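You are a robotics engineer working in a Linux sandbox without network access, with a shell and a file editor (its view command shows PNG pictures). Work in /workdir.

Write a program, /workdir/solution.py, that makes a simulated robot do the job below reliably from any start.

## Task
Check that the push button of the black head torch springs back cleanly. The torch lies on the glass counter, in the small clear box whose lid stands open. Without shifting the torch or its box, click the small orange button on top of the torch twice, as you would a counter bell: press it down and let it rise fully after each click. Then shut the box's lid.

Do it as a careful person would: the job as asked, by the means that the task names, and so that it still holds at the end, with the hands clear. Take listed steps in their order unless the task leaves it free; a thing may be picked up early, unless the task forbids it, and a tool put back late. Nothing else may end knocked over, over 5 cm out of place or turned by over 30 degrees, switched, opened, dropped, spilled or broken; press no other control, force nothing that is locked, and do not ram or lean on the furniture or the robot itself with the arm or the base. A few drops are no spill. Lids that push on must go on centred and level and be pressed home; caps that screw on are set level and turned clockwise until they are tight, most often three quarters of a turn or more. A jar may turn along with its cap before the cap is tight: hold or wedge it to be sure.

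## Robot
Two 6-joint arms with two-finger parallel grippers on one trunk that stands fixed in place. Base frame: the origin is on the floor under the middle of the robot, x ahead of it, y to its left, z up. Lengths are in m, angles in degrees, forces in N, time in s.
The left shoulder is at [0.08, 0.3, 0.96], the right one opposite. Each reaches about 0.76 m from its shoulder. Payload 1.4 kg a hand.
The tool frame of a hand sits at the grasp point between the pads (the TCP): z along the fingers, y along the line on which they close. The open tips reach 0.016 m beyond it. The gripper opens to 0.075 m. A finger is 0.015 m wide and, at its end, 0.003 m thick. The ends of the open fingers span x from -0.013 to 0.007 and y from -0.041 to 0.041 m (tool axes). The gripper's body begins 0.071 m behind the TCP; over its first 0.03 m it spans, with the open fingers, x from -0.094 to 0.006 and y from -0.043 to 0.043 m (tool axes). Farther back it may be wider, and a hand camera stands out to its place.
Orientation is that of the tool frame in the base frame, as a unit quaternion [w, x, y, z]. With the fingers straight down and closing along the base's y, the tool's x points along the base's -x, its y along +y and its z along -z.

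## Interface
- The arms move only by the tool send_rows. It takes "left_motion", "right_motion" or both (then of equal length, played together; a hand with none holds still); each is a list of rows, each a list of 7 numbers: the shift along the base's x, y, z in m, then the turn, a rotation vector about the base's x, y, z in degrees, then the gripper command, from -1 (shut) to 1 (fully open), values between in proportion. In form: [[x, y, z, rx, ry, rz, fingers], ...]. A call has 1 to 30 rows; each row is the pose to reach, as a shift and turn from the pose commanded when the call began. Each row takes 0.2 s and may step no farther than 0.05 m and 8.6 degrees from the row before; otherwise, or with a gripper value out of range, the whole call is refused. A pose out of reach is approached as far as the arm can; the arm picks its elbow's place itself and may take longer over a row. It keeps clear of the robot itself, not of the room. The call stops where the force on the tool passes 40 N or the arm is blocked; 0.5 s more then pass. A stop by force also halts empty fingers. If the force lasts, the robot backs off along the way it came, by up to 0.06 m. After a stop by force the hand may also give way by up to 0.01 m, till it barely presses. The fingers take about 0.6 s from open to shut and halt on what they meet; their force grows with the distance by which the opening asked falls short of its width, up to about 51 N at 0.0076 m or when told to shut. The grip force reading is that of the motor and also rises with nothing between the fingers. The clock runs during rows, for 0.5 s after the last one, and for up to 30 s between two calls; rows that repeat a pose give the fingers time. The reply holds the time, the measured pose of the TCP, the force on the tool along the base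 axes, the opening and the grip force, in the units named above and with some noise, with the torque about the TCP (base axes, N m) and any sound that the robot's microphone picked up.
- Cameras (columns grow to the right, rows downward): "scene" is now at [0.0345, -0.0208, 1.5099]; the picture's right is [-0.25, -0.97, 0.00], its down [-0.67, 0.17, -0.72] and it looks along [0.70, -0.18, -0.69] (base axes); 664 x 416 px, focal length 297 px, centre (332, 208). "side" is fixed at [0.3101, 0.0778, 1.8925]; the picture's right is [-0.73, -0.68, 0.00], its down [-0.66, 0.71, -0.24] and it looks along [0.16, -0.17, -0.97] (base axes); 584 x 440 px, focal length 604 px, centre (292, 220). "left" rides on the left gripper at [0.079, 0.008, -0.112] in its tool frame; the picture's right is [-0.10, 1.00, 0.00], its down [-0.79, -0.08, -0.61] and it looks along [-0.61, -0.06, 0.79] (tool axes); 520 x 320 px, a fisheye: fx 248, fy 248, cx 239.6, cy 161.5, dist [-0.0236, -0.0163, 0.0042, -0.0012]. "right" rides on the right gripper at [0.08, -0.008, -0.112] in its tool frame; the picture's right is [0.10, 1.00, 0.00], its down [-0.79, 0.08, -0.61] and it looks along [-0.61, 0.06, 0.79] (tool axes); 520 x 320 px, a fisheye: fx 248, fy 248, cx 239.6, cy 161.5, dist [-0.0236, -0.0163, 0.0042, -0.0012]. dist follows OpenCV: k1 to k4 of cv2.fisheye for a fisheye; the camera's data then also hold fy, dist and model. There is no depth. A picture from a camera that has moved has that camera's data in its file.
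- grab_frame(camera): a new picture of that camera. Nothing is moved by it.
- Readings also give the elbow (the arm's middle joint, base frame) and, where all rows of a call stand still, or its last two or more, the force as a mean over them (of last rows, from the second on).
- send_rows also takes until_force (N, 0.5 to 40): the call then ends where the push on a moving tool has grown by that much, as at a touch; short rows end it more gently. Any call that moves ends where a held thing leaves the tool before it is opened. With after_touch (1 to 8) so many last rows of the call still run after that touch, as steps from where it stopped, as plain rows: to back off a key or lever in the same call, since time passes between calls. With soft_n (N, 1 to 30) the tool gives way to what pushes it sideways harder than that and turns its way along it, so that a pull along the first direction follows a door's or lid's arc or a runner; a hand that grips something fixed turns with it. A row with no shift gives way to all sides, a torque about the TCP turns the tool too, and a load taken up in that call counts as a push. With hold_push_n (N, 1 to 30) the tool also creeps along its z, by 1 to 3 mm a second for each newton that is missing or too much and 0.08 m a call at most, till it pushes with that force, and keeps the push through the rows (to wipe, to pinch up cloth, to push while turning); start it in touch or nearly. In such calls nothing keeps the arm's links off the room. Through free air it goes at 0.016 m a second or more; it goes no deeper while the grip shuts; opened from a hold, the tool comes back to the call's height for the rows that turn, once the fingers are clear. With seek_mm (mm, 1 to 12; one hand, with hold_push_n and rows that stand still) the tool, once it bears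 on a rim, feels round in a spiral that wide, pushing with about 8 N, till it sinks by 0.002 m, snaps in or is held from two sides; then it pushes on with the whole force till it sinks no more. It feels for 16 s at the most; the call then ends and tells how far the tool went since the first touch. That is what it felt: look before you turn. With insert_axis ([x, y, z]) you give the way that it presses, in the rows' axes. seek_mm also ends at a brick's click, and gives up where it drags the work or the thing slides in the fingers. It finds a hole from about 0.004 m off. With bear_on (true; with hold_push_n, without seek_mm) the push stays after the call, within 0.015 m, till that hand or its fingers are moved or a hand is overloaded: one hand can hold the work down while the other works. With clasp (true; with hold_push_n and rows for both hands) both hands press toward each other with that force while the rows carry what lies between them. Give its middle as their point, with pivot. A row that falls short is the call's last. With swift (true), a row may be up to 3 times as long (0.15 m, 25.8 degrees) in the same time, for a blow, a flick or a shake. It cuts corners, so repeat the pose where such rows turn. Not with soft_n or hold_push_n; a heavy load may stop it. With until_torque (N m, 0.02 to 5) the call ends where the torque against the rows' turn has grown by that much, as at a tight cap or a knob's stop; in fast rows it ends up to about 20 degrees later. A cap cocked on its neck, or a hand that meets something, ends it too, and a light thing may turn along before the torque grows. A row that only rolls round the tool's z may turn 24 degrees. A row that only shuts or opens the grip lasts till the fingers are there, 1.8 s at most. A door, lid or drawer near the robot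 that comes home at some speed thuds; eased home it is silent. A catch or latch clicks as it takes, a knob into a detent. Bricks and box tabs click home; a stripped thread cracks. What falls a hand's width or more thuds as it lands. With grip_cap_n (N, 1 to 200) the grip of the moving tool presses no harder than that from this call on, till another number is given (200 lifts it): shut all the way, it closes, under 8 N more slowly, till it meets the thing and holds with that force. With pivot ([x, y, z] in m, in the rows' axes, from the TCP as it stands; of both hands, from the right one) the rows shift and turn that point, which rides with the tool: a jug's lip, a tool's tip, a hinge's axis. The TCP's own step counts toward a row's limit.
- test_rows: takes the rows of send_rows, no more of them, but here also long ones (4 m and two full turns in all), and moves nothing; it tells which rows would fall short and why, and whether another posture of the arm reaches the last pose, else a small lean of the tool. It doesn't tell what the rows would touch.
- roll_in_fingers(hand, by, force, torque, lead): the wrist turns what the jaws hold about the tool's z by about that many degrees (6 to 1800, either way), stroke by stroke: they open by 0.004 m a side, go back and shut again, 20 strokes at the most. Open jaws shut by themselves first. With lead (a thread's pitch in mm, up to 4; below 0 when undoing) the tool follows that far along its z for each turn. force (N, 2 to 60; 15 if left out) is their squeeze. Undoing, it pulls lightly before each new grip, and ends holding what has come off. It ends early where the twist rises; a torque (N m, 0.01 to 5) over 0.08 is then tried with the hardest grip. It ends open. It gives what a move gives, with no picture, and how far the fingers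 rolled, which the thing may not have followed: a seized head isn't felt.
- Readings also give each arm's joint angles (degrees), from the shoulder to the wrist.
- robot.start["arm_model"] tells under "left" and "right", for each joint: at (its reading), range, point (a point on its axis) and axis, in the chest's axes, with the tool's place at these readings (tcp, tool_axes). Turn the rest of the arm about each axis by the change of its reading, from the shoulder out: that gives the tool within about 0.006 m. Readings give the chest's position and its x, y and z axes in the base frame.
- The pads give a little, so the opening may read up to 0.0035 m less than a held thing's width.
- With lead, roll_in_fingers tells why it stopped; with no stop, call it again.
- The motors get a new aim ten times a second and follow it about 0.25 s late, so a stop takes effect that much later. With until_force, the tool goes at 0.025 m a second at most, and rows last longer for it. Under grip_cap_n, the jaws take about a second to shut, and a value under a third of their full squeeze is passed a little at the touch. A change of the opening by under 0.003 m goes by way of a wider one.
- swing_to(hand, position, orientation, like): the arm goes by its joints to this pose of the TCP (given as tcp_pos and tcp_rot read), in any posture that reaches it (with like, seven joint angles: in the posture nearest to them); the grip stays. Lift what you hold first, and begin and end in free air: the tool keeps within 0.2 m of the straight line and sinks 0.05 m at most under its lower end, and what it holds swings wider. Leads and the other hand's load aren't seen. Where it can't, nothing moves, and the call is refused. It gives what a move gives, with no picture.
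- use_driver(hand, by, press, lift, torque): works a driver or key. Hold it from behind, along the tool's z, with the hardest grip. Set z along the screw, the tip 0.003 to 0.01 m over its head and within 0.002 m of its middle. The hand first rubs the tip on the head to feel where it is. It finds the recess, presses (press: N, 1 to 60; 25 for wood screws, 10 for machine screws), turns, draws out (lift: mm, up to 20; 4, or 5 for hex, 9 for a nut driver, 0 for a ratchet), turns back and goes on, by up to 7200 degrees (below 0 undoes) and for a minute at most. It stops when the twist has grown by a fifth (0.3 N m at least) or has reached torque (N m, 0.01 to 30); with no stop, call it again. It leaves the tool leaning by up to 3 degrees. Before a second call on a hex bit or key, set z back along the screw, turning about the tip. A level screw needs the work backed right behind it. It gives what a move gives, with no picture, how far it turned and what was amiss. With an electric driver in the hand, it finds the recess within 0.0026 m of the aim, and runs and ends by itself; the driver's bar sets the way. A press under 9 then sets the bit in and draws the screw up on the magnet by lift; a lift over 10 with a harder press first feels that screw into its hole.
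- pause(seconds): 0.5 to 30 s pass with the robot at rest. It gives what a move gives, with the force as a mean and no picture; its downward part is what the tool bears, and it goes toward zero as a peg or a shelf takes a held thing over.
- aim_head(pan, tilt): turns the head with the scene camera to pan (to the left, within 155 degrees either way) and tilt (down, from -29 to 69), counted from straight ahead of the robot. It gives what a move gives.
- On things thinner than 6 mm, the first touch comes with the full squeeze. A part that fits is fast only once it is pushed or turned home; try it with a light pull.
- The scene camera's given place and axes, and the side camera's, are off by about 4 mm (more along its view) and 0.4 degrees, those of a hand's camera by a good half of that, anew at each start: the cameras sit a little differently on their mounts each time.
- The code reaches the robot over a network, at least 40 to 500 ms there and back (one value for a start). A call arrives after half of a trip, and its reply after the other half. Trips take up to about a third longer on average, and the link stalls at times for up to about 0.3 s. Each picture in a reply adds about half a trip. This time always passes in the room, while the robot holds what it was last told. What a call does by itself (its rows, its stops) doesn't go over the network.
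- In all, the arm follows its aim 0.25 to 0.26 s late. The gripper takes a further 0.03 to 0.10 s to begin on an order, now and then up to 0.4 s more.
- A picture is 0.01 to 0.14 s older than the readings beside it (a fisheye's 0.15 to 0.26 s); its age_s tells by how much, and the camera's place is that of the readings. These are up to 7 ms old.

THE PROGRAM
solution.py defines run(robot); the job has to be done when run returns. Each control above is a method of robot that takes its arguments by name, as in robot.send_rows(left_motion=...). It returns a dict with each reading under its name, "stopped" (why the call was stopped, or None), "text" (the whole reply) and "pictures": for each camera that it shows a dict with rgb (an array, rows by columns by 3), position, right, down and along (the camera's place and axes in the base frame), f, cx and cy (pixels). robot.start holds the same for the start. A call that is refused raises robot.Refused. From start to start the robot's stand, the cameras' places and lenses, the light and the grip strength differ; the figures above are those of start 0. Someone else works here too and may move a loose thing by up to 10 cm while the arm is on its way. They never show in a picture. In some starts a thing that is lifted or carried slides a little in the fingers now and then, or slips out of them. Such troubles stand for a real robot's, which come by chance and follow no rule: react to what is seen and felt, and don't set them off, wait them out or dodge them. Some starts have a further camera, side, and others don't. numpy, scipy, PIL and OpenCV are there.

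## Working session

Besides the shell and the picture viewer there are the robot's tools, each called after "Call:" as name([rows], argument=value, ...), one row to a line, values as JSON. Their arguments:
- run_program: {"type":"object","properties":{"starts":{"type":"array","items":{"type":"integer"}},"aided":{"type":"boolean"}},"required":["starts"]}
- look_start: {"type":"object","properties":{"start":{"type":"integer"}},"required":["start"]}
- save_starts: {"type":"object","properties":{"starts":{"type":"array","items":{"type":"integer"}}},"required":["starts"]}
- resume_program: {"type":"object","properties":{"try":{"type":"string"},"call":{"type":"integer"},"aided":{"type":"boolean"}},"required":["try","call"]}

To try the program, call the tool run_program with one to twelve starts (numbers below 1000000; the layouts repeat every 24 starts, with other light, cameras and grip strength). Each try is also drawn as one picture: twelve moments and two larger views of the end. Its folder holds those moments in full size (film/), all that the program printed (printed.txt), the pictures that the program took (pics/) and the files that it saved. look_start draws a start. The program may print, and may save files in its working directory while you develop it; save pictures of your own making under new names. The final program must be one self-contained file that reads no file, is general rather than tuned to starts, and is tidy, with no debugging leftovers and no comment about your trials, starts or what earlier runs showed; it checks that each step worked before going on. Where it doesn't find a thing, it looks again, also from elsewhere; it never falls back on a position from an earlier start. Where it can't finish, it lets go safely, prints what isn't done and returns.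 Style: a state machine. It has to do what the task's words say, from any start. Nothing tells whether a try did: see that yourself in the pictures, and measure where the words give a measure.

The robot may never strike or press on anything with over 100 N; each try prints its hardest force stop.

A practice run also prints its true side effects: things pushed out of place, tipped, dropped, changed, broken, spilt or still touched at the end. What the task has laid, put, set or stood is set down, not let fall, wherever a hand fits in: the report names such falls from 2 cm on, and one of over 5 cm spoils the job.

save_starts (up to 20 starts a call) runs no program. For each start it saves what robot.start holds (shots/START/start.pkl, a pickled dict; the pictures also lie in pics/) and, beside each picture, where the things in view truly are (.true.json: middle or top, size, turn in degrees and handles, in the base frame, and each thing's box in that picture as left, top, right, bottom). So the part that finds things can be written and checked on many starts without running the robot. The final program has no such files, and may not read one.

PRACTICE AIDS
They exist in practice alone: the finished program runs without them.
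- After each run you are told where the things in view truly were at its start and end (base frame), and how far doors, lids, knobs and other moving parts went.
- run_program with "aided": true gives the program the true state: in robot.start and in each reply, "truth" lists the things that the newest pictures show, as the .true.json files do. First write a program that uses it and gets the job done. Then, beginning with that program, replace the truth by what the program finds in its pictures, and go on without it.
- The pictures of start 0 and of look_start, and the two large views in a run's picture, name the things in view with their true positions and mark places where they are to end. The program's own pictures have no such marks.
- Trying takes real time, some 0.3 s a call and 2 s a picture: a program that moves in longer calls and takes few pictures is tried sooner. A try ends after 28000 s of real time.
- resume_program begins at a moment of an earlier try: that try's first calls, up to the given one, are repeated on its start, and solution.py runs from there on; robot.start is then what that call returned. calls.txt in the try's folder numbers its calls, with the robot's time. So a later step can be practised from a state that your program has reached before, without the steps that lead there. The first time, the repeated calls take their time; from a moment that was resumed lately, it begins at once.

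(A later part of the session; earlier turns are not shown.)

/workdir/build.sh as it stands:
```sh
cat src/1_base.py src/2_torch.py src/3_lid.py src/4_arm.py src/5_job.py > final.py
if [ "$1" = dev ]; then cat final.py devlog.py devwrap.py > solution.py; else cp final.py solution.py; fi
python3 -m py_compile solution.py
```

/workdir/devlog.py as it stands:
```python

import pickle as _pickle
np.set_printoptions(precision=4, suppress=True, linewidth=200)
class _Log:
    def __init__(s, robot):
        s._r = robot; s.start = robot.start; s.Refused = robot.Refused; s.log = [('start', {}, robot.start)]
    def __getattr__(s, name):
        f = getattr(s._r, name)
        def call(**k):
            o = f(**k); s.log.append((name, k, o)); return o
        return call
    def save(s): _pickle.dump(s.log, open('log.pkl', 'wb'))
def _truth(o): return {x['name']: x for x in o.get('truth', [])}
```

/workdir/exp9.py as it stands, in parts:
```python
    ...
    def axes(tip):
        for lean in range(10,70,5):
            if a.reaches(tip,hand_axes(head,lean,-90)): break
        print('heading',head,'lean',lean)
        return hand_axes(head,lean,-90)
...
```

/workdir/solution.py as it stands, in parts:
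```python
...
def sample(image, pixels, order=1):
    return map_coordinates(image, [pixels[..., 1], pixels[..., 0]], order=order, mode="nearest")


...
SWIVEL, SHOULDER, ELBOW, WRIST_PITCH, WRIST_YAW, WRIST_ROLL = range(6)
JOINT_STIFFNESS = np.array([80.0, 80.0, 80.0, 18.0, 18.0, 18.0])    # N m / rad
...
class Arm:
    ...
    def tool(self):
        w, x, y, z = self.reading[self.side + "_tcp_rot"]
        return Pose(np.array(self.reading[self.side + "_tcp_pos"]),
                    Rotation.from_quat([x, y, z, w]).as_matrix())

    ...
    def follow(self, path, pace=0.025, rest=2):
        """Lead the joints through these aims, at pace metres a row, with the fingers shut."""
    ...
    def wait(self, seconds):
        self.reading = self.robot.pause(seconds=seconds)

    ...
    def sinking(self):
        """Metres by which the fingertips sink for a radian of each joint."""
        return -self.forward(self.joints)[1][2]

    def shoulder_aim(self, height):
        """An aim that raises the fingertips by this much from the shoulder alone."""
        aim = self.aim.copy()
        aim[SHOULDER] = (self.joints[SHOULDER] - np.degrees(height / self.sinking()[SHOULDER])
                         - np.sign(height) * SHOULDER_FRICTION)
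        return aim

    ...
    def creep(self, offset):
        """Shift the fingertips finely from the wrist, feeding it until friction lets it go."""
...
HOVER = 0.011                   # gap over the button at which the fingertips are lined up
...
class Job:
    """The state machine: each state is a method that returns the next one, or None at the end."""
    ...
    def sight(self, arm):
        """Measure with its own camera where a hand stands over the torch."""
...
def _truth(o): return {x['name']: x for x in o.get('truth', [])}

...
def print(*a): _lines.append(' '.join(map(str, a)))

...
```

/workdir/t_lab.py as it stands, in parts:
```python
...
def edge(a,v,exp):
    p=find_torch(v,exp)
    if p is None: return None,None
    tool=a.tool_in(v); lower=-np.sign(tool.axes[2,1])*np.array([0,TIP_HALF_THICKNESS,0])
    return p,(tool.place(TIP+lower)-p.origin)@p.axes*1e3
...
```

```bash
cd /workdir; cat runs/027_start4/log.txt | cut -c1-130 | sed -n 6,200p
```

```text
      move 5 l t10.5 [ 591.2   20.2 1011.6] [ 0.2  1.  -0.2  0.7  0.2 -0.2]  -0.0 [0.594, 0.02, 0.923] 105.0
  sight left m1.00 edge [ 1.7  0.7 71.3] torch [589.6  19.5 940.3] yaw-0.4 [-1.4 -4.1 -0.4] [0.594, 0.02, 0.923]
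      move 7 l t12.2 [589.   20.5 973.7] [ 0.2  0.9  0.  -0.1  0.3 -0.1]  -0.0 [0.594, 0.02, 0.923] 105.0
            wait [-0.   0.  -0.1] [ 0.2  0.9  0.  -0.1  0.3 -0.1]
            wait [ 0.   0.  -0.1] [ 0.2  0.8  0.  -0.1  0.3 -0.1]
            wait [ 0.  -0.1 -0.1] [ 0.2  0.8 -0.1 -0.1  0.3 -0.1]
            wait [-0.1  0.  -0.1] [ 0.2  0.8 -0.1 -0.1  0.3 -0.1]
  sight left m0.97 edge [-0.7  0.7 33. ] torch [589.6  19.7 940.3] yaw-0.3 [-1.4 -4.1 -0.4] [0.594, 0.02, 0.923]
LINE_UP
      move 13 l t18.0 [589.4  20.5 951.6] [ 0.2  0.8 -0.1 -0.   0.1 -0.1]  -0.0 [0.594, 0.02, 0.923] 105.0
            wait [-0.   0.  -0.1] [ 0.2  0.8 -0.1 -0.   0.1 -0.1]
            wait [0. 0. 0.] [ 0.2  0.8 -0.1 -0.   0.1 -0.1]
            wait [ 0.   0.  -0.1] [ 0.2  0.8 -0.1 -0.   0.1 -0.1]
            wait [ 0.   0.  -0.1] [ 0.2  0.8 -0.1 -0.   0.1 -0.1]
  sight left m0.98 edge [ 0.1  0.7 10.9] torch [589.3  19.9 940.4] yaw-0.3 [-1.4 -4.1 -0.4] [0.594, 0.02, 0.923]
PRESS
      move 19 l t24.3 [590.2  21.2 936.8] [ 0.   2.2  0.5  2.3  0.6 -0.2] click 0.0015 [0.595, 0.019, 0.923] 105.0
      move 20 l t25.6 [588.7  21.5 949.2] [ 0.  -1.4 -0.3 -0.1  0.   0. ]  -0.0 [0.595, 0.019, 0.923] 105.0
            wait [0.1 0.  0.2] [ 0.  -1.4 -0.3 -0.1  0.   0. ]
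            wait [ 0.  -0.1  0.1] [ 0.  -1.3 -0.3 -0.1  0.   0. ]
            wait [0.  0.  0.2] [ 0.  -1.3 -0.2 -0.1  0.   0. ]
            wait [ 0.  -0.1  0.1] [ 0.  -1.3 -0.2 -0.1  0.   0. ]
RELEASE
  sight left m0.98 edge [-1.8  1.8  8.3] torch [590.7  19.5 941.5] yaw-0.2 [-1.4 -4.1 -0.4] [0.595, 0.019, 0.923]
  sight left m0.98 edge [-1.6  1.6  9.7] torch [590.4  19.5 941.5] yaw-0.1 [-1.4 -4.1 -0.4] [0.595, 0.019, 0.923]
LINE_UP
      move 28 l t39.6 [590.8  20.2 956.6] [ 0.  -1.2  0.5 -0.7 -0.2  0. ]  -0.0 [0.595, 0.019, 0.923] 105.0
            wait [0.  0.  0.3] [ 0.  -1.1  0.6 -0.7 -0.2  0. ]
            wait [ 0.1 -0.   0.1] [ 0.  -1.1  0.6 -0.7 -0.2  0. ]
            wait [ 0.  -0.1  0.1] [ 0.  -1.1  0.6 -0.7 -0.2  0. ]
            wait [ 0.1 -0.1  0.3] [ 0.  -1.1  0.6 -0.7 -0.2  0. ]
      move 33 l t44.9 [591.2  20.5 958.7] [ 0.1 -0.4 -0.7  0.4 -0.3 -0.1]  -0.0 [0.595, 0.019, 0.923] 105.0
            wait [-0.3 -0.5  0.3] [ 0.  -0.4 -0.7  0.4 -0.3 -0.1]
            wait [0. 0. 0.] [ 0.  -0.4 -0.7  0.4 -0.3 -0.1]
            wait [0.  0.  0.1] [ 0.  -0.3 -0.7  0.4 -0.3 -0.1]
            wait [0. 0. 0.] [ 0.  -0.3 -0.7  0.4 -0.3 -0.1]
      move 38 l t50.1 [590.5  19.4 959.3] [ 0.1 -0.3 -0.7  0.4 -0.1 -0.1]  -0.0 [0.595, 0.019, 0.923] 105.0
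            wait [ 0.  -0.   0.1] [ 0.1 -0.3 -0.7  0.4 -0.1 -0.1]
            wait [0. 0. 0.] [ 0.1 -0.3 -0.7  0.4 -0.1 -0.1]
            wait [0.  0.  0.1] [ 0.1 -0.3 -0.7  0.4 -0.1 -0.1]
            wait [0. 0. 0.] [ 0.1 -0.3 -0.7  0.4 -0.1 -0.1]
  sight left m1.00 edge [-0.6 -1.1 18.6] torch [591.1  20.4 940.9] yaw-0.4 [-1.4 -4.1 -0.4] [0.595, 0.019, 0.923]
      move 44 l t56.0 [589.3  18.9 954.2] [ 0.   1.1 -1.   0.4 -0.2 -0.1]  -0.0 [0.595, 0.019, 0.923] 105.0
            wait [ 0.  0. -0.] [ 0.   1.1 -1.   0.4 -0.2 -0.1]
            wait [0. 0. 0.] [ 0.   1.1 -1.   0.4 -0.2 -0.1]
            wait [0.1 0.  0. ] [ 0.   1.1 -1.   0.4 -0.2 -0.1]
            wait [0.  0.  0.1] [ 0.   1.1 -1.   0.4 -0.2 -0.1]
  sight left m0.95 edge [-1.1 -0.8 13.9] torch [590.6  19.7 940.4] yaw-0.3 [-1.4 -4.1 -0.4] [0.595, 0.019, 0.923]
      move 50 l t61.2 [590.3  19.  954. ] [ 0.1  1.  -0.8  0.4  0.2 -0.1]  -0.0 [0.595, 0.019, 0.923] 105.0
            wait [0.  0.  0.1] [ 0.1  1.  -0.8  0.4  0.2 -0.1]
            wait [0. 0. 0.] [ 0.1  1.  -0.8  0.4  0.2 -0.1]
            wait [0. 0. 0.] [ 0.1  1.  -0.8  0.4  0.2 -0.1]
            wait [0.1 0.  0. ] [ 0.1  1.  -0.8  0.4  0.2 -0.1]
      move 55 l t66.4 [591.2  18.8 954. ] [ 0.   0.4  0.3 -0.2  0.4 -0.1]  -0.0 [0.595, 0.019, 0.923] 105.0
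            wait [ 0.1 -0.1  0.1] [ 0.   0.4  0.3 -0.2  0.4 -0.1]
            wait [0. 0. 0.] [ 0.   0.4  0.3 -0.2  0.4 -0.1]
            wait [0. 0. 0.] [ 0.   0.4  0.3 -0.2  0.4 -0.1]
            wait [0. 0. 0.] [ 0.   0.4  0.3 -0.2  0.4 -0.1]
      move 60 l t71.5 [591.7  20.2 953.9] [ 0.1  0.5  0.1  0.1  0.3 -0.1]  -0.0 [0.595, 0.019, 0.923] 105.0
            wait [-0.8 -0.1 -1.1] [0.  0.5 0.  0.2 0.3 0. ]
            wait [0. 0. 0.] [0.  0.5 0.  0.2 0.3 0. ]
            wait [-0.   0.  -0.1] [0.  0.5 0.  0.2 0.3 0. ]
            wait [ 0.   0.  -0.1] [0.  0.5 0.  0.2 0.3 0. ]
  sight left m1.00 edge [ 0.4  0.  12.1] torch [590.5  20.1 940.5] yaw-0.2 [-1.4 -4.1 -0.4] [0.595, 0.019, 0.923]
PRESS
      move 66 l t77.8 [590.8  18.4 937.1] [-0.1  2.2  0.9  1.9  0.6 -0.3] click 0.0015 [0.596, 0.018, 0.923] 105.0
      move 67 l t79.2 [590.5  20.  955.2] [ 0.1 -0.9 -0.1 -0.1  0.2 -0.1]  -0.0 [0.596, 0.018, 0.923] 105.0
            wait [0.  0.  0.2] [ 0.1 -0.9 -0.1 -0.1  0.2 -0.1]
            wait [0.  0.  0.1] [ 0.1 -0.9 -0.1 -0.1  0.2 -0.1]
            wait [0.  0.  0.1] [ 0.1 -0.8 -0.1 -0.1  0.2 -0.1]
            wait [0.  0.  0.1] [ 0.1 -0.8 -0.1 -0.1  0.2 -0.1]
RELEASE
  sight left m0.99 edge [-2.   1.  14.4] torch [592.5  19.  941.3] yaw-0.2 [-1.4 -4.1 -0.4] [0.596, 0.018, 0.923]
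  sight left m1.00 edge [-2.   1.  15.4] torch [592.6  19.1 941.3] yaw-0.3 [-1.4 -4.1 -0.4] [0.596, 0.018, 0.923]
SURVEY
      move 75 l t94.3 [ 580.9   24.8 1073.7] [ 0.1 -0.4 -1.2  0.9  0.3 -0.1]  -0.0 [0.596, 0.018, 0.923] 105.0
      move 76 l t98.1 [307.4 298.5 987.6] [-0.2 -0.3  0.3  0.3  0.3 -0.3]  -0.0 [0.596, 0.018, 0.923] 105.0
Not done: the lid is not shut.
```

```bash
cd /workdir; cat > exp13.py <<'E'

VAR=[dict(F=4,g=1,d=1,b=0),dict(F=4,g=1.5,d=1,b=0),dict(F=4,g=1,d=-1,b=0),dict(F=3,g=1.6,d=1,b=0),dict(F=4,g=1.3,d=1,b=1.2)]
import random
def _line_up(self):
    arm=self.left
    if not hasattr(self,'n'):
        self.n=0; self.order=[]; rnd=random.Random(int(abs(self.overview.origin[1])*1e6))
        for _ in range(2): self.order+=rnd.sample(range(len(VAR)),len(VAR))
        self.order.append(0); self.last=None
    v=VAR[self.order[self.n]]
    for _ in range(10):
        h=arm.tool.axes[:,2]*(1,1,0); h/=np.linalg.norm(h)
        off=self.torch.axes@self.edge-h*v['b']*1e-3
        if not 0.007<self.edge[2]<0.02: arm.follow([arm.shoulder_aim(.012-self.edge[2])],pace=.008)
        elif np.linalg.norm(off[:2])>.0012: arm.creep(-off)
        else: break
        arm.wait(.5); self.sight(arm)
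    tr=_truth(arm.reading).get('head torch',{}).get('centre')
    if self.last:
        d=self.torch.origin-self.last[0]
        print('TAP',self.last[1],'drag %.1f %.1f'%(d@h*1e3,np.cross(h,d)[2]*1e3),tr)
    if self.n==len(self.order)-1: return None
    touch,lifted=arm.joints,arm.joints
    touch[SHOULDER]=arm.shoulder_aim(-self.edge[2]-v['d']*1e-3)[SHOULDER]
    lifted[SHOULDER]=arm.shoulder_aim(max(HOVER+.008-self.edge[2],.001))[SHOULDER]
    pressed=touch+np.degrees(arm.sinking()*v['F']/JOINT_STIFFNESS)*(1,1,1,v['g'],v['g'],1)
    t0=arm.tip; e0=off.copy(); T=self.torch.origin
    arm.follow([touch,pressed],pace=.008,rest=1); b=_truth(arm.reading).get('torch button',{}).get('now'); d=arm.tip-t0; lag=(arm.aim-arm.joints).round(1)
    arm.follow([lifted],pace=.045)
    self.last=(T,'%d btn %s off %.1f %.1f gap %.0f land %.1f %.1f lag %s'%(self.order[self.n],b,e0@h*1e3,np.cross(h,e0)[2]*1e3,e0[2]*1e3,(d+e0)@h*1e3,np.cross(h,d+e0)[2]*1e3,lag[1:4]))
    self.n+=1
    arm.wait(.5); self.sight(arm)
    return self.line_up
_line_up.__name__='line_up'
Job.line_up=_line_up
E
sh build.sh dev; cat exp13.py >> solution.py
```

```text
(no output)
```

Call:
run_program(starts=[1,4,6,8,10,3], aided=true)

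```text
start 1: the program ran to its end; ended at 149 s after 118 calls; force stops 0; side effects: none; picture: runs/028_start1/film.png
truly, at the start (base frame, m): torch box lid middle [0.595, -0.049, 0.993], turned to 105.0 degrees (shut 0.0, open 105.0); silver middle frame middle [0.696, 0.212, 0.903], turned -2.0 degrees; head torch middle [0.594, 0.02, 0.923], turned -90.0 degrees; clear torch box middle [0.595, 0.02, 0.923], turned -90.0 degrees; plum 6.5 inch screen guard middle [0.75, -0.364, 0.9], turned -77.0 degrees
truly, at the end (base frame, m): torch button middle [0.591, 0.017, 0.939], slid to -0.0 (shut 0.0, open 0.002); torch box lid middle [0.595, -0.049, 0.993], turned to 105.0 degrees (shut 0.0, open 105.0); head torch middle [0.597, 0.017, 0.923], turned -90.0 degrees; clear torch box middle [0.595, 0.02, 0.923], turned -90.0 degrees; silver middle frame middle [0.696, 0.212, 0.903], turned -2.0 degrees; plum 6.5 inch screen guard middle [0.75, -0.364, 0.9], turned -77.0 degrees
truly, parts that move: torch box lid turns from 0 (shut) to 105 (open) degrees: 105 at the start, 105 to 105 on the way, 105 at the end; tweezers leg turns from 0 (shut) to 3 (open) degrees: 3 at the start, 3 to 3 on the way, 3 at the end; swivel cap turns from 0 (shut) to 360 (open) degrees: 0 at the start, 0 to 0 on the way, 0 at the end; torch button slides from 0 (shut) to 2 (open) mm: -0 at the start, -0 to 1.5 on the way, -0 at the end
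Not done: the button was clicked 0 times, not 2.
Not done: the lid is not shut.

start 4: the program ran to its end; ended at 91 s after 79 calls; force stops 0; side effects: none; picture: runs/028_start4/film.png
truly, at the start (base frame, m): torch box lid middle [0.595, -0.049, 0.993], turned to 105.0 degrees (shut 0.0, open 105.0); silver middle frame middle [0.696, 0.212, 0.903], turned -2.0 degrees; head torch middle [0.594, 0.02, 0.923], turned -90.0 degrees; clear torch box middle [0.595, 0.02, 0.923], turned -90.0 degrees
truly, at the end (base frame, m): torch button middle [0.594, 0.015, 0.939], slid to -0.0 (shut 0.0, open 0.002); torch box lid middle [0.595, -0.049, 0.993], turned to 105.0 degrees (shut 0.0, open 105.0); clear torch box middle [0.595, 0.02, 0.923], turned -90.0 degrees; silver middle frame middle [0.696, 0.212, 0.903], turned -2.0 degrees; head torch middle [0.6, 0.015, 0.923], turned -90.0 degrees
truly, parts that move: torch box lid turns from 0 (shut) to 105 (open) degrees: 105 at the start, 105 to 105 on the way, 105 at the end; tweezers leg turns from 0 (shut) to 3 (open) degrees: 3 at the start, 3 to 3 on the way, 3 at the end; swivel cap turns from 0 (shut) to 360 (open) degrees: 0 at the start, 0 to 0 on the way, 0 at the end; torch button slides from 0 (shut) to 2 (open) mm: -0 at the start, -0 to 1.5 on the way, -0 at the end
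Not done: the button was clicked 0 times, not 2.
Not done: the lid is not shut.

start 6: the program ran to its end; ended at 154 s after 117 calls; force stops 0; side effects: none; picture: runs/028_start6/film.png
truly, at the start (base frame, m): torch box lid middle [0.595, -0.049, 0.993], turned to 105.0 degrees (shut 0.0, open 105.0); head torch middle [0.594, 0.02, 0.923], turned -90.0 degrees; clear torch box middle [0.595, 0.02, 0.923], turned -90.0 degrees; silver middle frame middle [0.696, 0.212, 0.903], turned -2.0 degrees; plum 6.5 inch screen guard middle [0.75, -0.364, 0.9], turned -77.0 degrees
truly, at the end (base frame, m): torch button middle [0.603, 0.01, 0.939], slid to -0.0 (shut 0.0, open 0.002); torch box lid middle [0.595, -0.049, 0.993], turned to 105.0 degrees (shut 0.0, open 105.0); clear torch box middle [0.595, 0.02, 0.923], turned -90.0 degrees; silver middle frame middle [0.696, 0.212, 0.903], turned -2.0 degrees; head torch middle [0.609, 0.01, 0.923], turned -91.0 degrees; plum 6.5 inch screen guard middle [0.75, -0.364, 0.9], turned -77.0 degrees
truly, parts that move: torch box lid turns from 0 (shut) to 105 (open) degrees: 105 at the start, 105 to 105 on the way, 105 at the end; tweezers leg turns from 0 (shut) to 3 (open) degrees: 3 at the start, 3 to 3 on the way, 3 at the end; swivel cap turns from 0 (shut) to 360 (open) degrees: 0 at the start, 0 to 0 on the way, 0 at the end; torch button slides from 0 (shut) to 2 (open) mm: -0 at the start, -0 to 1.5 on the way, -0 at the end
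Not done: the button was clicked 0 times, not 2.
Not done: the lid is not shut.

start 8: the program ran to its end; ended at 109 s after 87 calls; force stops 0; side effects: none; picture: runs/028_start8/film.png
truly, at the start (base frame, m): torch box lid middle [0.595, -0.049, 0.993], turned to 105.0 degrees (shut 0.0, open 105.0); silver middle frame middle [0.696, 0.212, 0.903], turned -2.0 degrees; head torch middle [0.594, 0.02, 0.923], turned -90.0 degrees; clear torch box middle [0.595, 0.02, 0.923], turned -90.0 degrees; plum 6.5 inch screen guard middle [0.75, -0.364, 0.9], turned -77.0 degrees
truly, at the end (base frame, m): torch button middle [0.591, 0.017, 0.939], slid to -0.0 (shut 0.0, open 0.002); torch box lid middle [0.595, -0.049, 0.993], turned to 105.0 degrees (shut 0.0, open 105.0); head torch middle [0.598, 0.017, 0.923], turned -90.0 degrees; clear torch box middle [0.595, 0.02, 0.923], turned -90.0 degrees; silver middle frame middle [0.696, 0.212, 0.903], turned -2.0 degrees; plum 6.5 inch screen guard middle [0.75, -0.364, 0.9], turned -77.0 degrees
truly, parts that move: torch box lid turns from 0 (shut) to 105 (open) degrees: 105 at the start, 105 to 105 on the way, 105 at the end; tweezers leg turns from 0 (shut) to 3 (open) degrees: 3 at the start, 3 to 3 on the way, 3 at the end; swivel cap turns from 0 (shut) to 360 (open) degrees: 0 at the start, 0 to 0 on the way, 0 at the end; torch button slides from 0 (shut) to 2 (open) mm: -0 at the start, -0 to 1.5 on the way, -0 at the end
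Not done: the button was clicked 0 times, not 2.
Not done: the lid is not shut.

start 10: the program ran to its end; ended at 157 s after 114 calls; force stops 0; side effects: none; picture: runs/028_start10/film.png
truly, at the start (base frame, m): torch box lid middle [0.595, -0.049, 0.993], turned to 105.0 degrees (shut 0.0, open 105.0); silver middle frame middle [0.696, 0.212, 0.903], turned -2.0 degrees; head torch middle [0.594, 0.02, 0.923], turned -90.0 degrees; clear torch box middle [0.595, 0.02, 0.923], turned -90.0 degrees; plum 6.5 inch screen guard middle [0.75, -0.364, 0.9], turned -77.0 degrees
truly, at the end (base frame, m): torch button middle [0.592, 0.016, 0.939], slid to -0.0 (shut 0.0, open 0.002); torch box lid middle [0.595, -0.049, 0.993], turned to 105.0 degrees (shut 0.0, open 105.0); silver middle frame middle [0.696, 0.212, 0.903], turned -2.0 degrees; clear torch box middle [0.595, 0.02, 0.923], turned -90.0 degrees; head torch middle [0.598, 0.016, 0.923], turned -90.0 degrees; plum 6.5 inch screen guard middle [0.75, -0.364, 0.9], turned -77.0 degrees
truly, parts that move: torch box lid turns from 0 (shut) to 105 (open) degrees: 105 at the start, 105 to 105 on the way, 105 at the end; tweezers leg turns from 0 (shut) to 3 (open) degrees: 3 at the start, 3 to 3 on the way, 3 at the end; swivel cap turns from 0 (shut) to 360 (open) degrees: 0 at the start, 0 to 0 on the way, 0 at the end; torch button slides from 0 (shut) to 2 (open) mm: -0 at the start, -0 to 1.5 on the way, -0 at the end
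Not done: the button was clicked 0 times, not 2.
Not done: the lid is not shut.

start 3: the program ran to its end; ended at 137 s after 89 calls; force stops 0; side effects: none; picture: runs/028_start3/film.png
truly, at the start (base frame, m): torch box lid middle [0.545, -0.099, 0.993], turned to 105.0 degrees (shut 0.0, open 105.0); head torch middle [0.544, -0.03, 0.923], turned -90.0 degrees; clear torch box middle [0.545, -0.03, 0.923], turned -90.0 degrees; silver middle frame middle [0.646, 0.162, 0.903], turned -2.0 degrees; phone battery middle [0.692, -0.221, 0.907], turned -36.0 degrees; white foam sheet middle [0.685, -0.245, 0.766], turned -90.0 degrees; opened phone middle [0.699, -0.211, 0.908], turned -36.0 degrees; red work mat top [0.713, -0.323, 0.903], turned -90.0 degrees; grey back cover middle [0.651, -0.013, 0.901], turned -179.0 degrees; white foam sheet middle [0.712, 0.21, 0.766], turned -90.0 degrees; plum 6.5 inch screen guard middle [0.7, -0.414, 0.9], turned -77.0 degrees
truly, at the end (base frame, m): torch button middle [0.539, -0.032, 0.939], slid to -0.0 (shut 0.0, open 0.002); torch box lid middle [0.545, -0.099, 0.993], turned to 105.0 degrees (shut 0.0, open 105.0); head torch middle [0.545, -0.032, 0.923], turned -90.0 degrees; clear torch box middle [0.545, -0.03, 0.923], turned -90.0 degrees; silver middle frame middle [0.646, 0.162, 0.903], turned -2.0 degrees; phone battery middle [0.692, -0.221, 0.907], turned -36.0 degrees; white foam sheet middle [0.685, -0.245, 0.766], turned -90.0 degrees; opened phone middle [0.699, -0.211, 0.908], turned -36.0 degrees; red work mat top [0.713, -0.323, 0.903], turned -90.0 degrees; grey back cover middle [0.651, -0.013, 0.901], turned -179.0 degrees; plum 6.5 inch screen guard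 middle [0.7, -0.414, 0.9], turned -77.0 degrees
truly, parts that move: torch box lid turns from 0 (shut) to 105 (open) degrees: 105 at the start, 105 to 105 on the way, 105 at the end; tweezers leg turns from 0 (shut) to 3 (open) degrees: 3 at the start, 3 to 3 on the way, 3 at the end; swivel cap turns from 0 (shut) to 360 (open) degrees: 0 at the start, 0 to 0 on the way, 0 at the end; torch button slides from 0 (shut) to 2 (open) mm: -0 at the start, -0 to 1.5 on the way, -0 at the end
Not done: the button was clicked 0 times, not 2.
Not done: the lid is not shut.
```

```bash
cd /workdir; for s in 1 4 6 8 10 3; do grep -h '^TAP' runs/028_start$s/log.txt | sed "s/^TAP/s$s/" ; done | sort -k2,2 -s | cut -c1-110
```

```text
s1 0 btn 0.0015 off -0.4 0.2 gap 17 land -2.0 -1.4 lag [2.  0.7 1.7] drag -0.0 -0.5 [0.594, 0.019, 0.923]
s1 0 btn 0.0015 off -0.5 0.0 gap 11 land -2.2 0.1 lag [2.1 0.9 1.5] drag 0.2 -0.2 [0.597, 0.017, 0.923]
s4 0 btn 0.0015 off 0.4 0.9 gap 14 land 0.9 1.9 lag [2.1 1.  2. ] drag 1.2 0.0 [0.595, 0.019, 0.923]
s4 0 btn 0.0015 off 0.3 -0.3 gap 9 land -0.5 -0.1 lag [2.  1.1 1.5] drag 0.8 0.1 [0.597, 0.017, 0.923]
s6 0 btn 0.0015 off 0.6 0.3 gap 12 land 1.6 0.2 lag [2.3 0.3 2.6] drag 3.7 0.4 [0.6, 0.015, 0.923]
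s6 0 btn 0.0015 off -0.4 -1.0 gap 18 land 1.9 -1.3 lag [1.8 1.6 2. ] drag 3.9 -0.4 [0.605, 0.012, 0.923]
s8 0 btn 0.0015 off -0.7 0.2 gap 12 land -0.0 1.4 lag [1.9 1.1 1.8] drag 1.4 1.1 [0.595, 0.019, 0.923]
s8 0 btn 0.0015 off -0.3 -0.4 gap 17 land 1.0 -0.2 lag [1.8 1.4 1.7] drag 1.4 -1.0 [0.598, 0.017, 0.923]
s10 0 btn 0.0015 off 0.3 -0.1 gap 17 land 0.7 -0.7 lag [1.8 1.1 1.8] drag 1.1 -0.2 [0.595, 0.019, 0.923]
s10 0 btn 0.0015 off 0.2 0.2 gap 18 land 1.3 0.2 lag [1.8 1.3 1.9] drag 1.1 0.4 [0.597, 0.017, 0.923]
s3 0 btn 0.0015 off -0.9 -0.5 gap 18 land -1.9 -0.0 lag [2.3 0.3 1.9] drag 0.3 0.2 [0.545, -0.031, 0.923]
s3 0 btn 0.0015 off -0.1 0.0 gap 13 land -1.1 -0.3 lag [2.  0.6 1.6] drag 0.2 -0.0 [0.545, -0.032, 0.923]
s1 1 btn 0.0015 off 0.6 -0.7 gap 8 land -1.0 -0.2 lag [2.1 0.9 2.4] drag 0.5 0.5 [0.594, 0.02, 0.923]
s1 1 btn 0.0015 off -0.7 -0.5 gap 14 land -2.6 0.4 lag [2.1 1.1 2.3] drag 0.4 0.1 [0.597, 0.017, 0.923]
s4 1 btn 0.0015 off 0.2 0.5 gap 20 land -1.1 1.0 lag [2.2 0.9 2.4] drag 0.6 -0.2 [0.595, 0.019, 0.923]
s4 1 btn 0.0015 off -0.3 -0.3 gap 19 land -1.8 0.3 lag [2.2 0.8 2.6] drag 0.1 0.1 [0.6, 0.015, 0.923]
s6 1 btn 0.0015 off 0.2 0.1 gap 10 land -0.6 1.0 lag [2.2 1.3 2.2] drag 0.6 -1.0 [0.598, 0.017, 0.923]
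s6 1 btn 0.0015 off -0.7 0.6 gap 20 land -1.1 0.5 lag [2.5 0.3 3.3] drag 1.2 0.6 [0.608, 0.011, 0.923]
s8 1 btn 0.0015 off -0.5 0.1 gap 18 land -1.7 1.1 lag [2.  1.1 2.2] drag -0.0 -0.2 [0.595, 0.019, 0.923]
s8 1 btn 0.0015 off 0.8 0.7 gap 15 land 0.3 1.0 lag [1.7 1.7 1.9] drag 0.2 -0.4 [0.596, 0.018, 0.923]
s10 1 btn 0.0015 off -0.7 0.4 gap 13 land -1.8 1.8 lag [2.2 0.4 2.8] drag -0.1 0.8 [0.594, 0.02, 0.923]
s10 1 btn 0.0015 off 0.0 0.3 gap 20 land -0.8 0.5 lag [1.9 1.3 2.3] drag 0.3 0.4 [0.597, 0.017, 0.923]
s3 1 btn 0.0015 off -0.2 -0.1 gap 11 land -2.5 0.5 lag [2.1 0.6 1.9] drag -0.0 0.6 [0.545, -0.031, 0.923]
s3 1 btn 0.0015 off 0.2 -0.0 gap 12 land -0.2 0.2 lag [1.8 1.3 1.9] drag 0.1 -0.3 [0.545, -0.031, 0.923]
s1 2 btn 0.0015 off -0.6 -0.0 gap 15 land -2.3 -0.6 lag [2.2 0.1 2.2] drag 0.5 -0.2 [0.594, 0.019, 0.923]
s1 2 btn 0.0015 off 1.2 0.2 gap 18 land 0.1 0.3 lag [2.2 0.  2.5] drag 1.3 -0.6 [0.596, 0.018, 0.923]
s4 2 btn 0.0015 off 0.3 0.4 gap 19 land -0.3 0.7 lag [1.9 1.1 1.6] drag 0.9 -0.4 [0.596, 0.018, 0.923]
s4 2 btn 0.0015 off 1.1 -0.2 gap 15 land 0.8 -0.1 lag [1.9 0.8 1.9] drag 1.8 0.4 [0.599, 0.016, 0.923]
s6 2 btn 0.0015 off 0.1 -0.6 gap 16 land -1.2 -0.6 lag [2.2 0.5 1.9] drag 1.5 -0.4 [0.597, 0.018, 0.923]
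s6 2 btn 0.0015 off 0.5 -0.7 gap 11 land 1.3 -0.5 lag [1.9 1.3 1.9] drag 1.8 -1.2 [0.609, 0.01, 0.923]
s8 2 btn 0.0015 off -0.6 -0.2 gap 9 land -0.5 0.7 lag [2.2 0.3 2.2] drag 0.2 0.6 [0.594, 0.02, 0.923]
s8 2 btn 0.0015 off -0.7 -0.5 gap 13 land -1.1 -0.1 lag [1.9 1.  1.6] drag 0.6 0.7 [0.597, 0.018, 0.923]
s10 2 btn 0.0015 off 0.1 0.4 gap 12 land 0.1 0.6 lag [1.6 1.4 1.4] drag 0.8 0.3 [0.594, 0.019, 0.923]
s10 2 btn 0.0015 off -0.3 -0.1 gap 16 land 0.4 -0.2 lag [1.7 0.9 2.1] drag 0.3 0.7 [0.598, 0.016, 0.923]
s3 2 btn 0.0015 off -0.3 1.0 gap 10 land 0.4 1.5 lag [2.1 0.4 2.2] drag 1.0 0.2 [0.544, -0.031, 0.923]
s3 2 btn 0.0015 off 0.6 0.0 gap 19 land 0.6 -0.1 lag [1.8 0.8 1.6] drag 0.8 -0.2 [0.545, -0.032, 0.923]
s1 3 btn 0.0015 off 0.0 -0.1 gap 10 land -0.3 0.3 lag [1.6 0.9 2. ] drag -0.1 0.2 [0.594, 0.02, 0.923]
s1 3 btn 0.0015 off 0.7 0.5 gap 13 land -1.1 0.8 lag [1.6 0.8 1.6] drag -0.0 1.1 [0.597, 0.017, 0.923]
s4 3 btn 0.0015 off 0.7 -0.1 gap 13 land -0.3 -0.9 lag [1.6 1.1 1.5] drag 0.6 0.3 [0.597, 0.018, 0.923]
s4 3 btn 0.0015 off -0.5 -0.5 gap 10 land -1.5 0.3 lag [1.8 0.3 2.3] drag 0.6 0.1 [0.599, 0.016, 0.923]
s6 3 btn 0.0015 off 0.2 0.3 gap 11 land -0.1 0.6 lag [1.2 2.  1.1] drag 1.0 0.3 [0.595, 0.019, 0.923]
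s6 3 btn 0.0015 off 0.2 0.7 gap 16 land 0.3 1.8 lag [1.6 1.3 2. ] drag 1.6 -0.3 [0.606, 0.011, 0.923]
s8 3 btn 0.0015 off 0.7 -0.1 gap 14 land -0.0 -0.0 lag [2.  0.1 2.3] drag 0.3 -0.3 [0.594, 0.02, 0.923]
s8 3 btn 0.0015 off 0.9 0.3 gap 10 land 0.1 0.7 lag [1.6 1.2 1.5] drag 0.6 -0.8 [0.596, 0.018, 0.923]
s10 3 btn 0.0015 off -0.7 0.5 gap 11 land -1.1 1.0 lag [1.4 1.4 1.4] drag -0.1 0.4 [0.594, 0.02, 0.923]
s10 3 btn 0.0015 off -0.6 0.0 gap 9 land -0.8 1.2 lag [1.6 0.8 2. ] drag -0.1 0.4 [0.596, 0.018, 0.923]
s3 3 btn 0.0015 off -0.3 0.1 gap 20 land -0.8 0.6 lag [1.7 0.4 2.1] drag -0.1 0.9 [0.544, -0.031, 0.923]
s3 3 btn 0.0015 off -0.7 -0.4 gap 18 land -1.9 -0.3 lag [ 2.  -0.   2.2] drag 0.1 0.6 [0.545, -0.032, 0.923]
s1 4 btn 0.0015 off -0.2 -0.3 gap 11 land -1.2 -0.5 lag [2.2 0.8 2.3] drag 0.8 -0.2 [0.595, 0.019, 0.923]
s1 4 btn 0.0015 off 0.5 0.2 gap 17 land -0.2 -0.1 lag [2.  0.7 2.5] drag 0.4 -0.6 [0.597, 0.017, 0.923]
s4 4 btn 0.0015 off 0.1 0.0 gap 16 land -0.3 0.8 lag [2.1 1.1 2.2] drag 0.5 0.3 [0.597, 0.018, 0.923]
s4 4 btn 0.0015 off 0.1 -0.2 gap 19 land -0.3 -0.2 lag [2.3 0.5 2.8] drag 0.2 -0.5 [0.598, 0.017, 0.923]
s6 4 btn 0.0015 off 0.1 -0.5 gap 18 land -1.0 0.1 lag [2.5 0.3 2.8] drag 1.9 0.5 [0.596, 0.018, 0.923]
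s6 4 btn 0.0015 off -0.2 0.6 gap 19 land 0.2 0.6 lag [1.7 1.9 1.9] drag 1.8 0.3 [0.602, 0.014, 0.923]
s8 4 btn 0.0015 off 0.2 0.2 gap 19 land -0.1 0.4 lag [2.  1.  2.2] drag 0.0 -0.2 [0.594, 0.02, 0.923]
s8 4 btn 0.0015 off 0.1 0.9 gap 11 land 0.5 1.2 lag [2.  0.9 2.3] drag 0.5 0.1 [0.596, 0.018, 0.923]
s10 4 btn 0.0015 off -0.4 -0.2 gap 12 land 0.2 -0.2 lag [1.8 1.6 2. ] drag 0.5 -1.8 [0.596, 0.018, 0.923]
s10 4 btn 0.0015 off 0.1 -0.6 gap 9 land 0.0 -0.3 lag [2.  1.  2.4] drag 0.7 -1.3 [0.597, 0.017, 0.923]
s3 4 btn 0.0015 off 0.2 -0.0 gap 12 land 0.1 -0.4 lag [2.4 0.2 2.5] drag -0.2 -0.3 [0.545, -0.031, 0.923]
s3 4 btn 0.0015 off 0.3 0.1 gap 17 land 0.4 -0.4 lag [1.7 1.6 1.5] drag 0.1 -1.2 [0.545, -0.031, 0.923]
```

```bash
cd /workdir; sed -i 's/^VAR=.*/VAR=[dict(F=3,g=1.6,d=1,b=.7,p=8),dict(F=3,g=2.1,d=1,b=.7,p=8),dict(F=2.3,g=2.2,d=1,b=.7,p=8),dict(F=3,g=1.6,d=1,b=.7,p=4),dict(F=3,g=1.9,d=2.5,b=.7,p=6)]/; s/arm.follow(\[touch,pressed\],pace=.008/arm.follow([touch,pressed],pace=v["p"]*1e-3/' exp13.py; sh build.sh dev; cat exp13.py >> solution.py
```

```text
(no output)
```

Call:
run_program(starts=[6,30,4,25,2,16], aided=true)

```text
start 6: the program ran to its end; ended at 124 s after 86 calls; force stops 0; side effects: none; picture: runs/029_start6/film.png
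truly, at the start (base frame, m): torch box lid middle [0.595, -0.049, 0.993], turned to 105.0 degrees (shut 0.0, open 105.0); head torch middle [0.594, 0.02, 0.923], turned -90.0 degrees; clear torch box middle [0.595, 0.02, 0.923], turned -90.0 degrees; silver middle frame middle [0.696, 0.212, 0.903], turned -2.0 degrees; plum 6.5 inch screen guard middle [0.75, -0.364, 0.9], turned -77.0 degrees
truly, at the end (base frame, m): torch button middle [0.596, 0.014, 0.939], slid to -0.0 (shut 0.0, open 0.002); torch box lid middle [0.595, -0.049, 0.993], turned to 105.0 degrees (shut 0.0, open 105.0); clear torch box middle [0.595, 0.02, 0.923], turned -90.0 degrees; silver middle frame middle [0.696, 0.212, 0.903], turned -2.0 degrees; head torch middle [0.602, 0.014, 0.923], turned -90.0 degrees; plum 6.5 inch screen guard middle [0.75, -0.364, 0.9], turned -77.0 degrees
truly, parts that move: torch box lid turns from 0 (shut) to 105 (open) degrees: 105 at the start, 105 to 105 on the way, 105 at the end; tweezers leg turns from 0 (shut) to 3 (open) degrees: 3 at the start, 3 to 3 on the way, 3 at the end; swivel cap turns from 0 (shut) to 360 (open) degrees: 0 at the start, 0 to 0 on the way, 0 at the end; torch button slides from 0 (shut) to 2 (open) mm: -0 at the start, -0 to 1.5 on the way, -0 at the end
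Not done: the button was clicked 0 times, not 2.
Not done: the lid is not shut.

start 30: the program ran to its end; ended at 129 s after 98 calls; force stops 0; side effects: none; picture: runs/029_start30/film.png
truly, at the start (base frame, m): torch box lid middle [0.595, -0.049, 0.993], turned to 105.0 degrees (shut 0.0, open 105.0); head torch middle [0.594, 0.02, 0.923], turned -90.0 degrees; silver middle frame middle [0.696, 0.212, 0.903], turned -2.0 degrees; clear torch box middle [0.595, 0.02, 0.923], turned -90.0 degrees; plum 6.5 inch screen guard middle [0.75, -0.364, 0.9], turned -77.0 degrees
truly, at the end (base frame, m): torch button middle [0.595, 0.015, 0.939], slid to -0.0 (shut 0.0, open 0.002); torch box lid middle [0.595, -0.049, 0.993], turned to 105.0 degrees (shut 0.0, open 105.0); clear torch box middle [0.595, 0.02, 0.923], turned -90.0 degrees; silver middle frame middle [0.696, 0.212, 0.903], turned -2.0 degrees; head torch middle [0.601, 0.015, 0.923], turned -90.0 degrees; plum 6.5 inch screen guard middle [0.75, -0.364, 0.9], turned -77.0 degrees
truly, parts that move: torch box lid turns from 0 (shut) to 105 (open) degrees: 105 at the start, 105 to 105 on the way, 105 at the end; tweezers leg turns from 0 (shut) to 3 (open) degrees: 3 at the start, 3 to 3 on the way, 3 at the end; swivel cap turns from 0 (shut) to 360 (open) degrees: 0 at the start, 0 to 0 on the way, 0 at the end; torch button slides from 0 (shut) to 2 (open) mm: -0 at the start, -0 to 1.5 on the way, -0 at the end
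Not done: the button was clicked 0 times, not 2.
Not done: the lid is not shut.

start 4: the program ran to its end; ended at 106 s after 95 calls; force stops 0; side effects: none; picture: runs/029_start4/film.png
truly, at the start (base frame, m): torch box lid middle [0.595, -0.049, 0.993], turned to 105.0 degrees (shut 0.0, open 105.0); silver middle frame middle [0.696, 0.212, 0.903], turned -2.0 degrees; head torch middle [0.594, 0.02, 0.923], turned -90.0 degrees; clear torch box middle [0.595, 0.02, 0.923], turned -90.0 degrees
truly, at the end (base frame, m): torch button middle [0.592, 0.017, 0.939], slid to -0.0 (shut 0.0, open 0.002); torch box lid middle [0.595, -0.049, 0.993], turned to 105.0 degrees (shut 0.0, open 105.0); clear torch box middle [0.595, 0.02, 0.923], turned -90.0 degrees; head torch middle [0.598, 0.017, 0.923], turned -90.0 degrees; silver middle frame middle [0.696, 0.212, 0.903], turned -2.0 degrees
truly, parts that move: torch box lid turns from 0 (shut) to 105 (open) degrees: 105 at the start, 105 to 105 on the way, 105 at the end; tweezers leg turns from 0 (shut) to 3 (open) degrees: 3 at the start, 3 to 3 on the way, 3 at the end; swivel cap turns from 0 (shut) to 360 (open) degrees: 0 at the start, 0 to 0 on the way, 0 at the end; torch button slides from 0 (shut) to 2 (open) mm: -0 at the start, -0 to 1.5 on the way, -0 at the end
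Not done: the button was clicked 0 times, not 2.
Not done: the lid is not shut.

start 25: the program ran to its end; ended at 125 s after 85 calls; force stops 0; side effects: none; picture: runs/029_start25/film.png
truly, at the start (base frame, m): torch box lid middle [0.595, -0.049, 0.993], turned to 105.0 degrees (shut 0.0, open 105.0); head torch middle [0.594, 0.02, 0.923], turned -90.0 degrees; silver middle frame middle [0.696, 0.212, 0.903], turned -2.0 degrees; clear torch box middle [0.595, 0.02, 0.923], turned -90.0 degrees; plum 6.5 inch screen guard middle [0.75, -0.364, 0.9], turned -77.0 degrees
truly, at the end (base frame, m): torch button middle [0.59, 0.018, 0.939], slid to -0.0 (shut 0.0, open 0.002); torch box lid middle [0.595, -0.049, 0.993], turned to 105.0 degrees (shut 0.0, open 105.0); head torch middle [0.596, 0.018, 0.923], turned -90.0 degrees; clear torch box middle [0.595, 0.02, 0.923], turned -90.0 degrees; silver middle frame middle [0.696, 0.212, 0.903], turned -2.0 degrees; plum 6.5 inch screen guard middle [0.75, -0.364, 0.9], turned -77.0 degrees
truly, parts that move: torch box lid turns from 0 (shut) to 105 (open) degrees: 105 at the start, 105 to 105 on the way, 105 at the end; tweezers leg turns from 0 (shut) to 3 (open) degrees: 3 at the start, 3 to 3 on the way, 3 at the end; swivel cap turns from 0 (shut) to 360 (open) degrees: 0 at the start, 0 to 0 on the way, 0 at the end; torch button slides from 0 (shut) to 2 (open) mm: -0 at the start, -0 to 1.5 on the way, -0 at the end
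Not done: the button was clicked 0 times, not 2.
Not done: the lid is not shut.

start 2: the program ran to its end; ended at 124 s after 92 calls; force stops 0; side effects: none; picture: runs/029_start2/film.png
truly, at the start (base frame, m): torch box lid middle [0.545, -0.049, 0.993], turned to 105.0 degrees (shut 0.0, open 105.0); head torch middle [0.544, 0.02, 0.923], turned -90.0 degrees; clear torch box middle [0.545, 0.02, 0.923], turned -90.0 degrees; silver middle frame middle [0.646, 0.212, 0.903], turned -2.0 degrees; phone battery middle [0.692, -0.171, 0.907], turned -36.0 degrees; white foam sheet middle [0.685, -0.195, 0.766], turned -90.0 degrees; grey back cover middle [0.651, 0.037, 0.901], turned -179.0 degrees; red work mat top [0.713, -0.273, 0.903], turned -90.0 degrees; opened phone middle [0.699, -0.161, 0.908], turned -36.0 degrees; plum 6.5 inch screen guard middle [0.7, -0.364, 0.9], turned -77.0 degrees; white foam sheet middle [0.712, 0.26, 0.766], turned -90.0 degrees
truly, at the end (base frame, m): torch button middle [0.538, 0.019, 0.939], slid to -0.0 (shut 0.0, open 0.002); torch box lid middle [0.545, -0.049, 0.993], turned to 105.0 degrees (shut 0.0, open 105.0); head torch middle [0.545, 0.019, 0.923], turned -90.0 degrees; clear torch box middle [0.545, 0.02, 0.923], turned -90.0 degrees; silver middle frame middle [0.646, 0.212, 0.903], turned -2.0 degrees; phone battery middle [0.692, -0.171, 0.907], turned -36.0 degrees; white foam sheet middle [0.685, -0.195, 0.766], turned -90.0 degrees; red work mat top [0.713, -0.273, 0.903], turned -90.0 degrees; opened phone middle [0.699, -0.161, 0.908], turned -36.0 degrees; grey back cover middle [0.651, 0.037, 0.901], turned -179.0 degrees; plum 6.5 inch screen guard middle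 [0.7, -0.364, 0.9], turned -77.0 degrees
truly, parts that move: torch box lid turns from 0 (shut) to 105 (open) degrees: 105 at the start, 105 to 105 on the way, 105 at the end; tweezers leg turns from 0 (shut) to 3 (open) degrees: 3 at the start, 3 to 3 on the way, 3 at the end; swivel cap turns from 0 (shut) to 360 (open) degrees: 0 at the start, 0 to 0 on the way, 0 at the end; torch button slides from 0 (shut) to 2 (open) mm: -0 at the start, -0 to 1.5 on the way, -0 at the end
Not done: the button was clicked 0 times, not 2.
Not done: the lid is not shut.

start 16: the program ran to its end; ended at 88 s after 71 calls; force stops 0; side effects: none; picture: runs/029_start16/film.png
truly, at the start (base frame, m): torch box lid middle [0.495, -0.099, 0.993], turned to 105.0 degrees (shut 0.0, open 105.0); silver middle frame middle [0.596, 0.162, 0.903], turned -2.0 degrees; head torch middle [0.494, -0.03, 0.923], turned -90.0 degrees; clear torch box middle [0.495, -0.03, 0.923], turned -90.0 degrees; gold-edged phone case middle [0.715, 0.276, 0.905], turned -25.0 degrees; plum 6.5 inch screen guard middle [0.65, -0.414, 0.9], turned -77.0 degrees; old screen middle [0.661, -0.515, 0.901], turned -91.0 degrees
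truly, at the end (base frame, m): torch button middle [0.488, -0.031, 0.939], slid to -0.0 (shut 0.0, open 0.002); torch box lid middle [0.495, -0.099, 0.993], turned to 105.0 degrees (shut 0.0, open 105.0); silver middle frame middle [0.596, 0.162, 0.903], turned -2.0 degrees; head torch middle [0.494, -0.031, 0.923], turned -90.0 degrees; clear torch box middle [0.495, -0.03, 0.923], turned -90.0 degrees; gold-edged phone case middle [0.715, 0.276, 0.905], turned -25.0 degrees; plum 6.5 inch screen guard middle [0.65, -0.414, 0.9], turned -77.0 degrees; grey back cover middle [0.601, -0.013, 0.901], turned -179.0 degrees; old screen middle [0.661, -0.515, 0.901], turned -91.0 degrees
truly, parts that move: torch box lid turns from 0 (shut) to 105 (open) degrees: 105 at the start, 105 to 105 on the way, 105 at the end; tweezers leg turns from 0 (shut) to 3 (open) degrees: 3 at the start, 3 to 3 on the way, 3 at the end; swivel cap turns from 0 (shut) to 360 (open) degrees: 0 at the start, 0 to 0 on the way, 0 at the end; torch button slides from 0 (shut) to 2 (open) mm: -0 at the start, -0 to 1.5 on the way, -0 at the end
Not done: the button was clicked 0 times, not 2.
Not done: the lid is not shut.
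```

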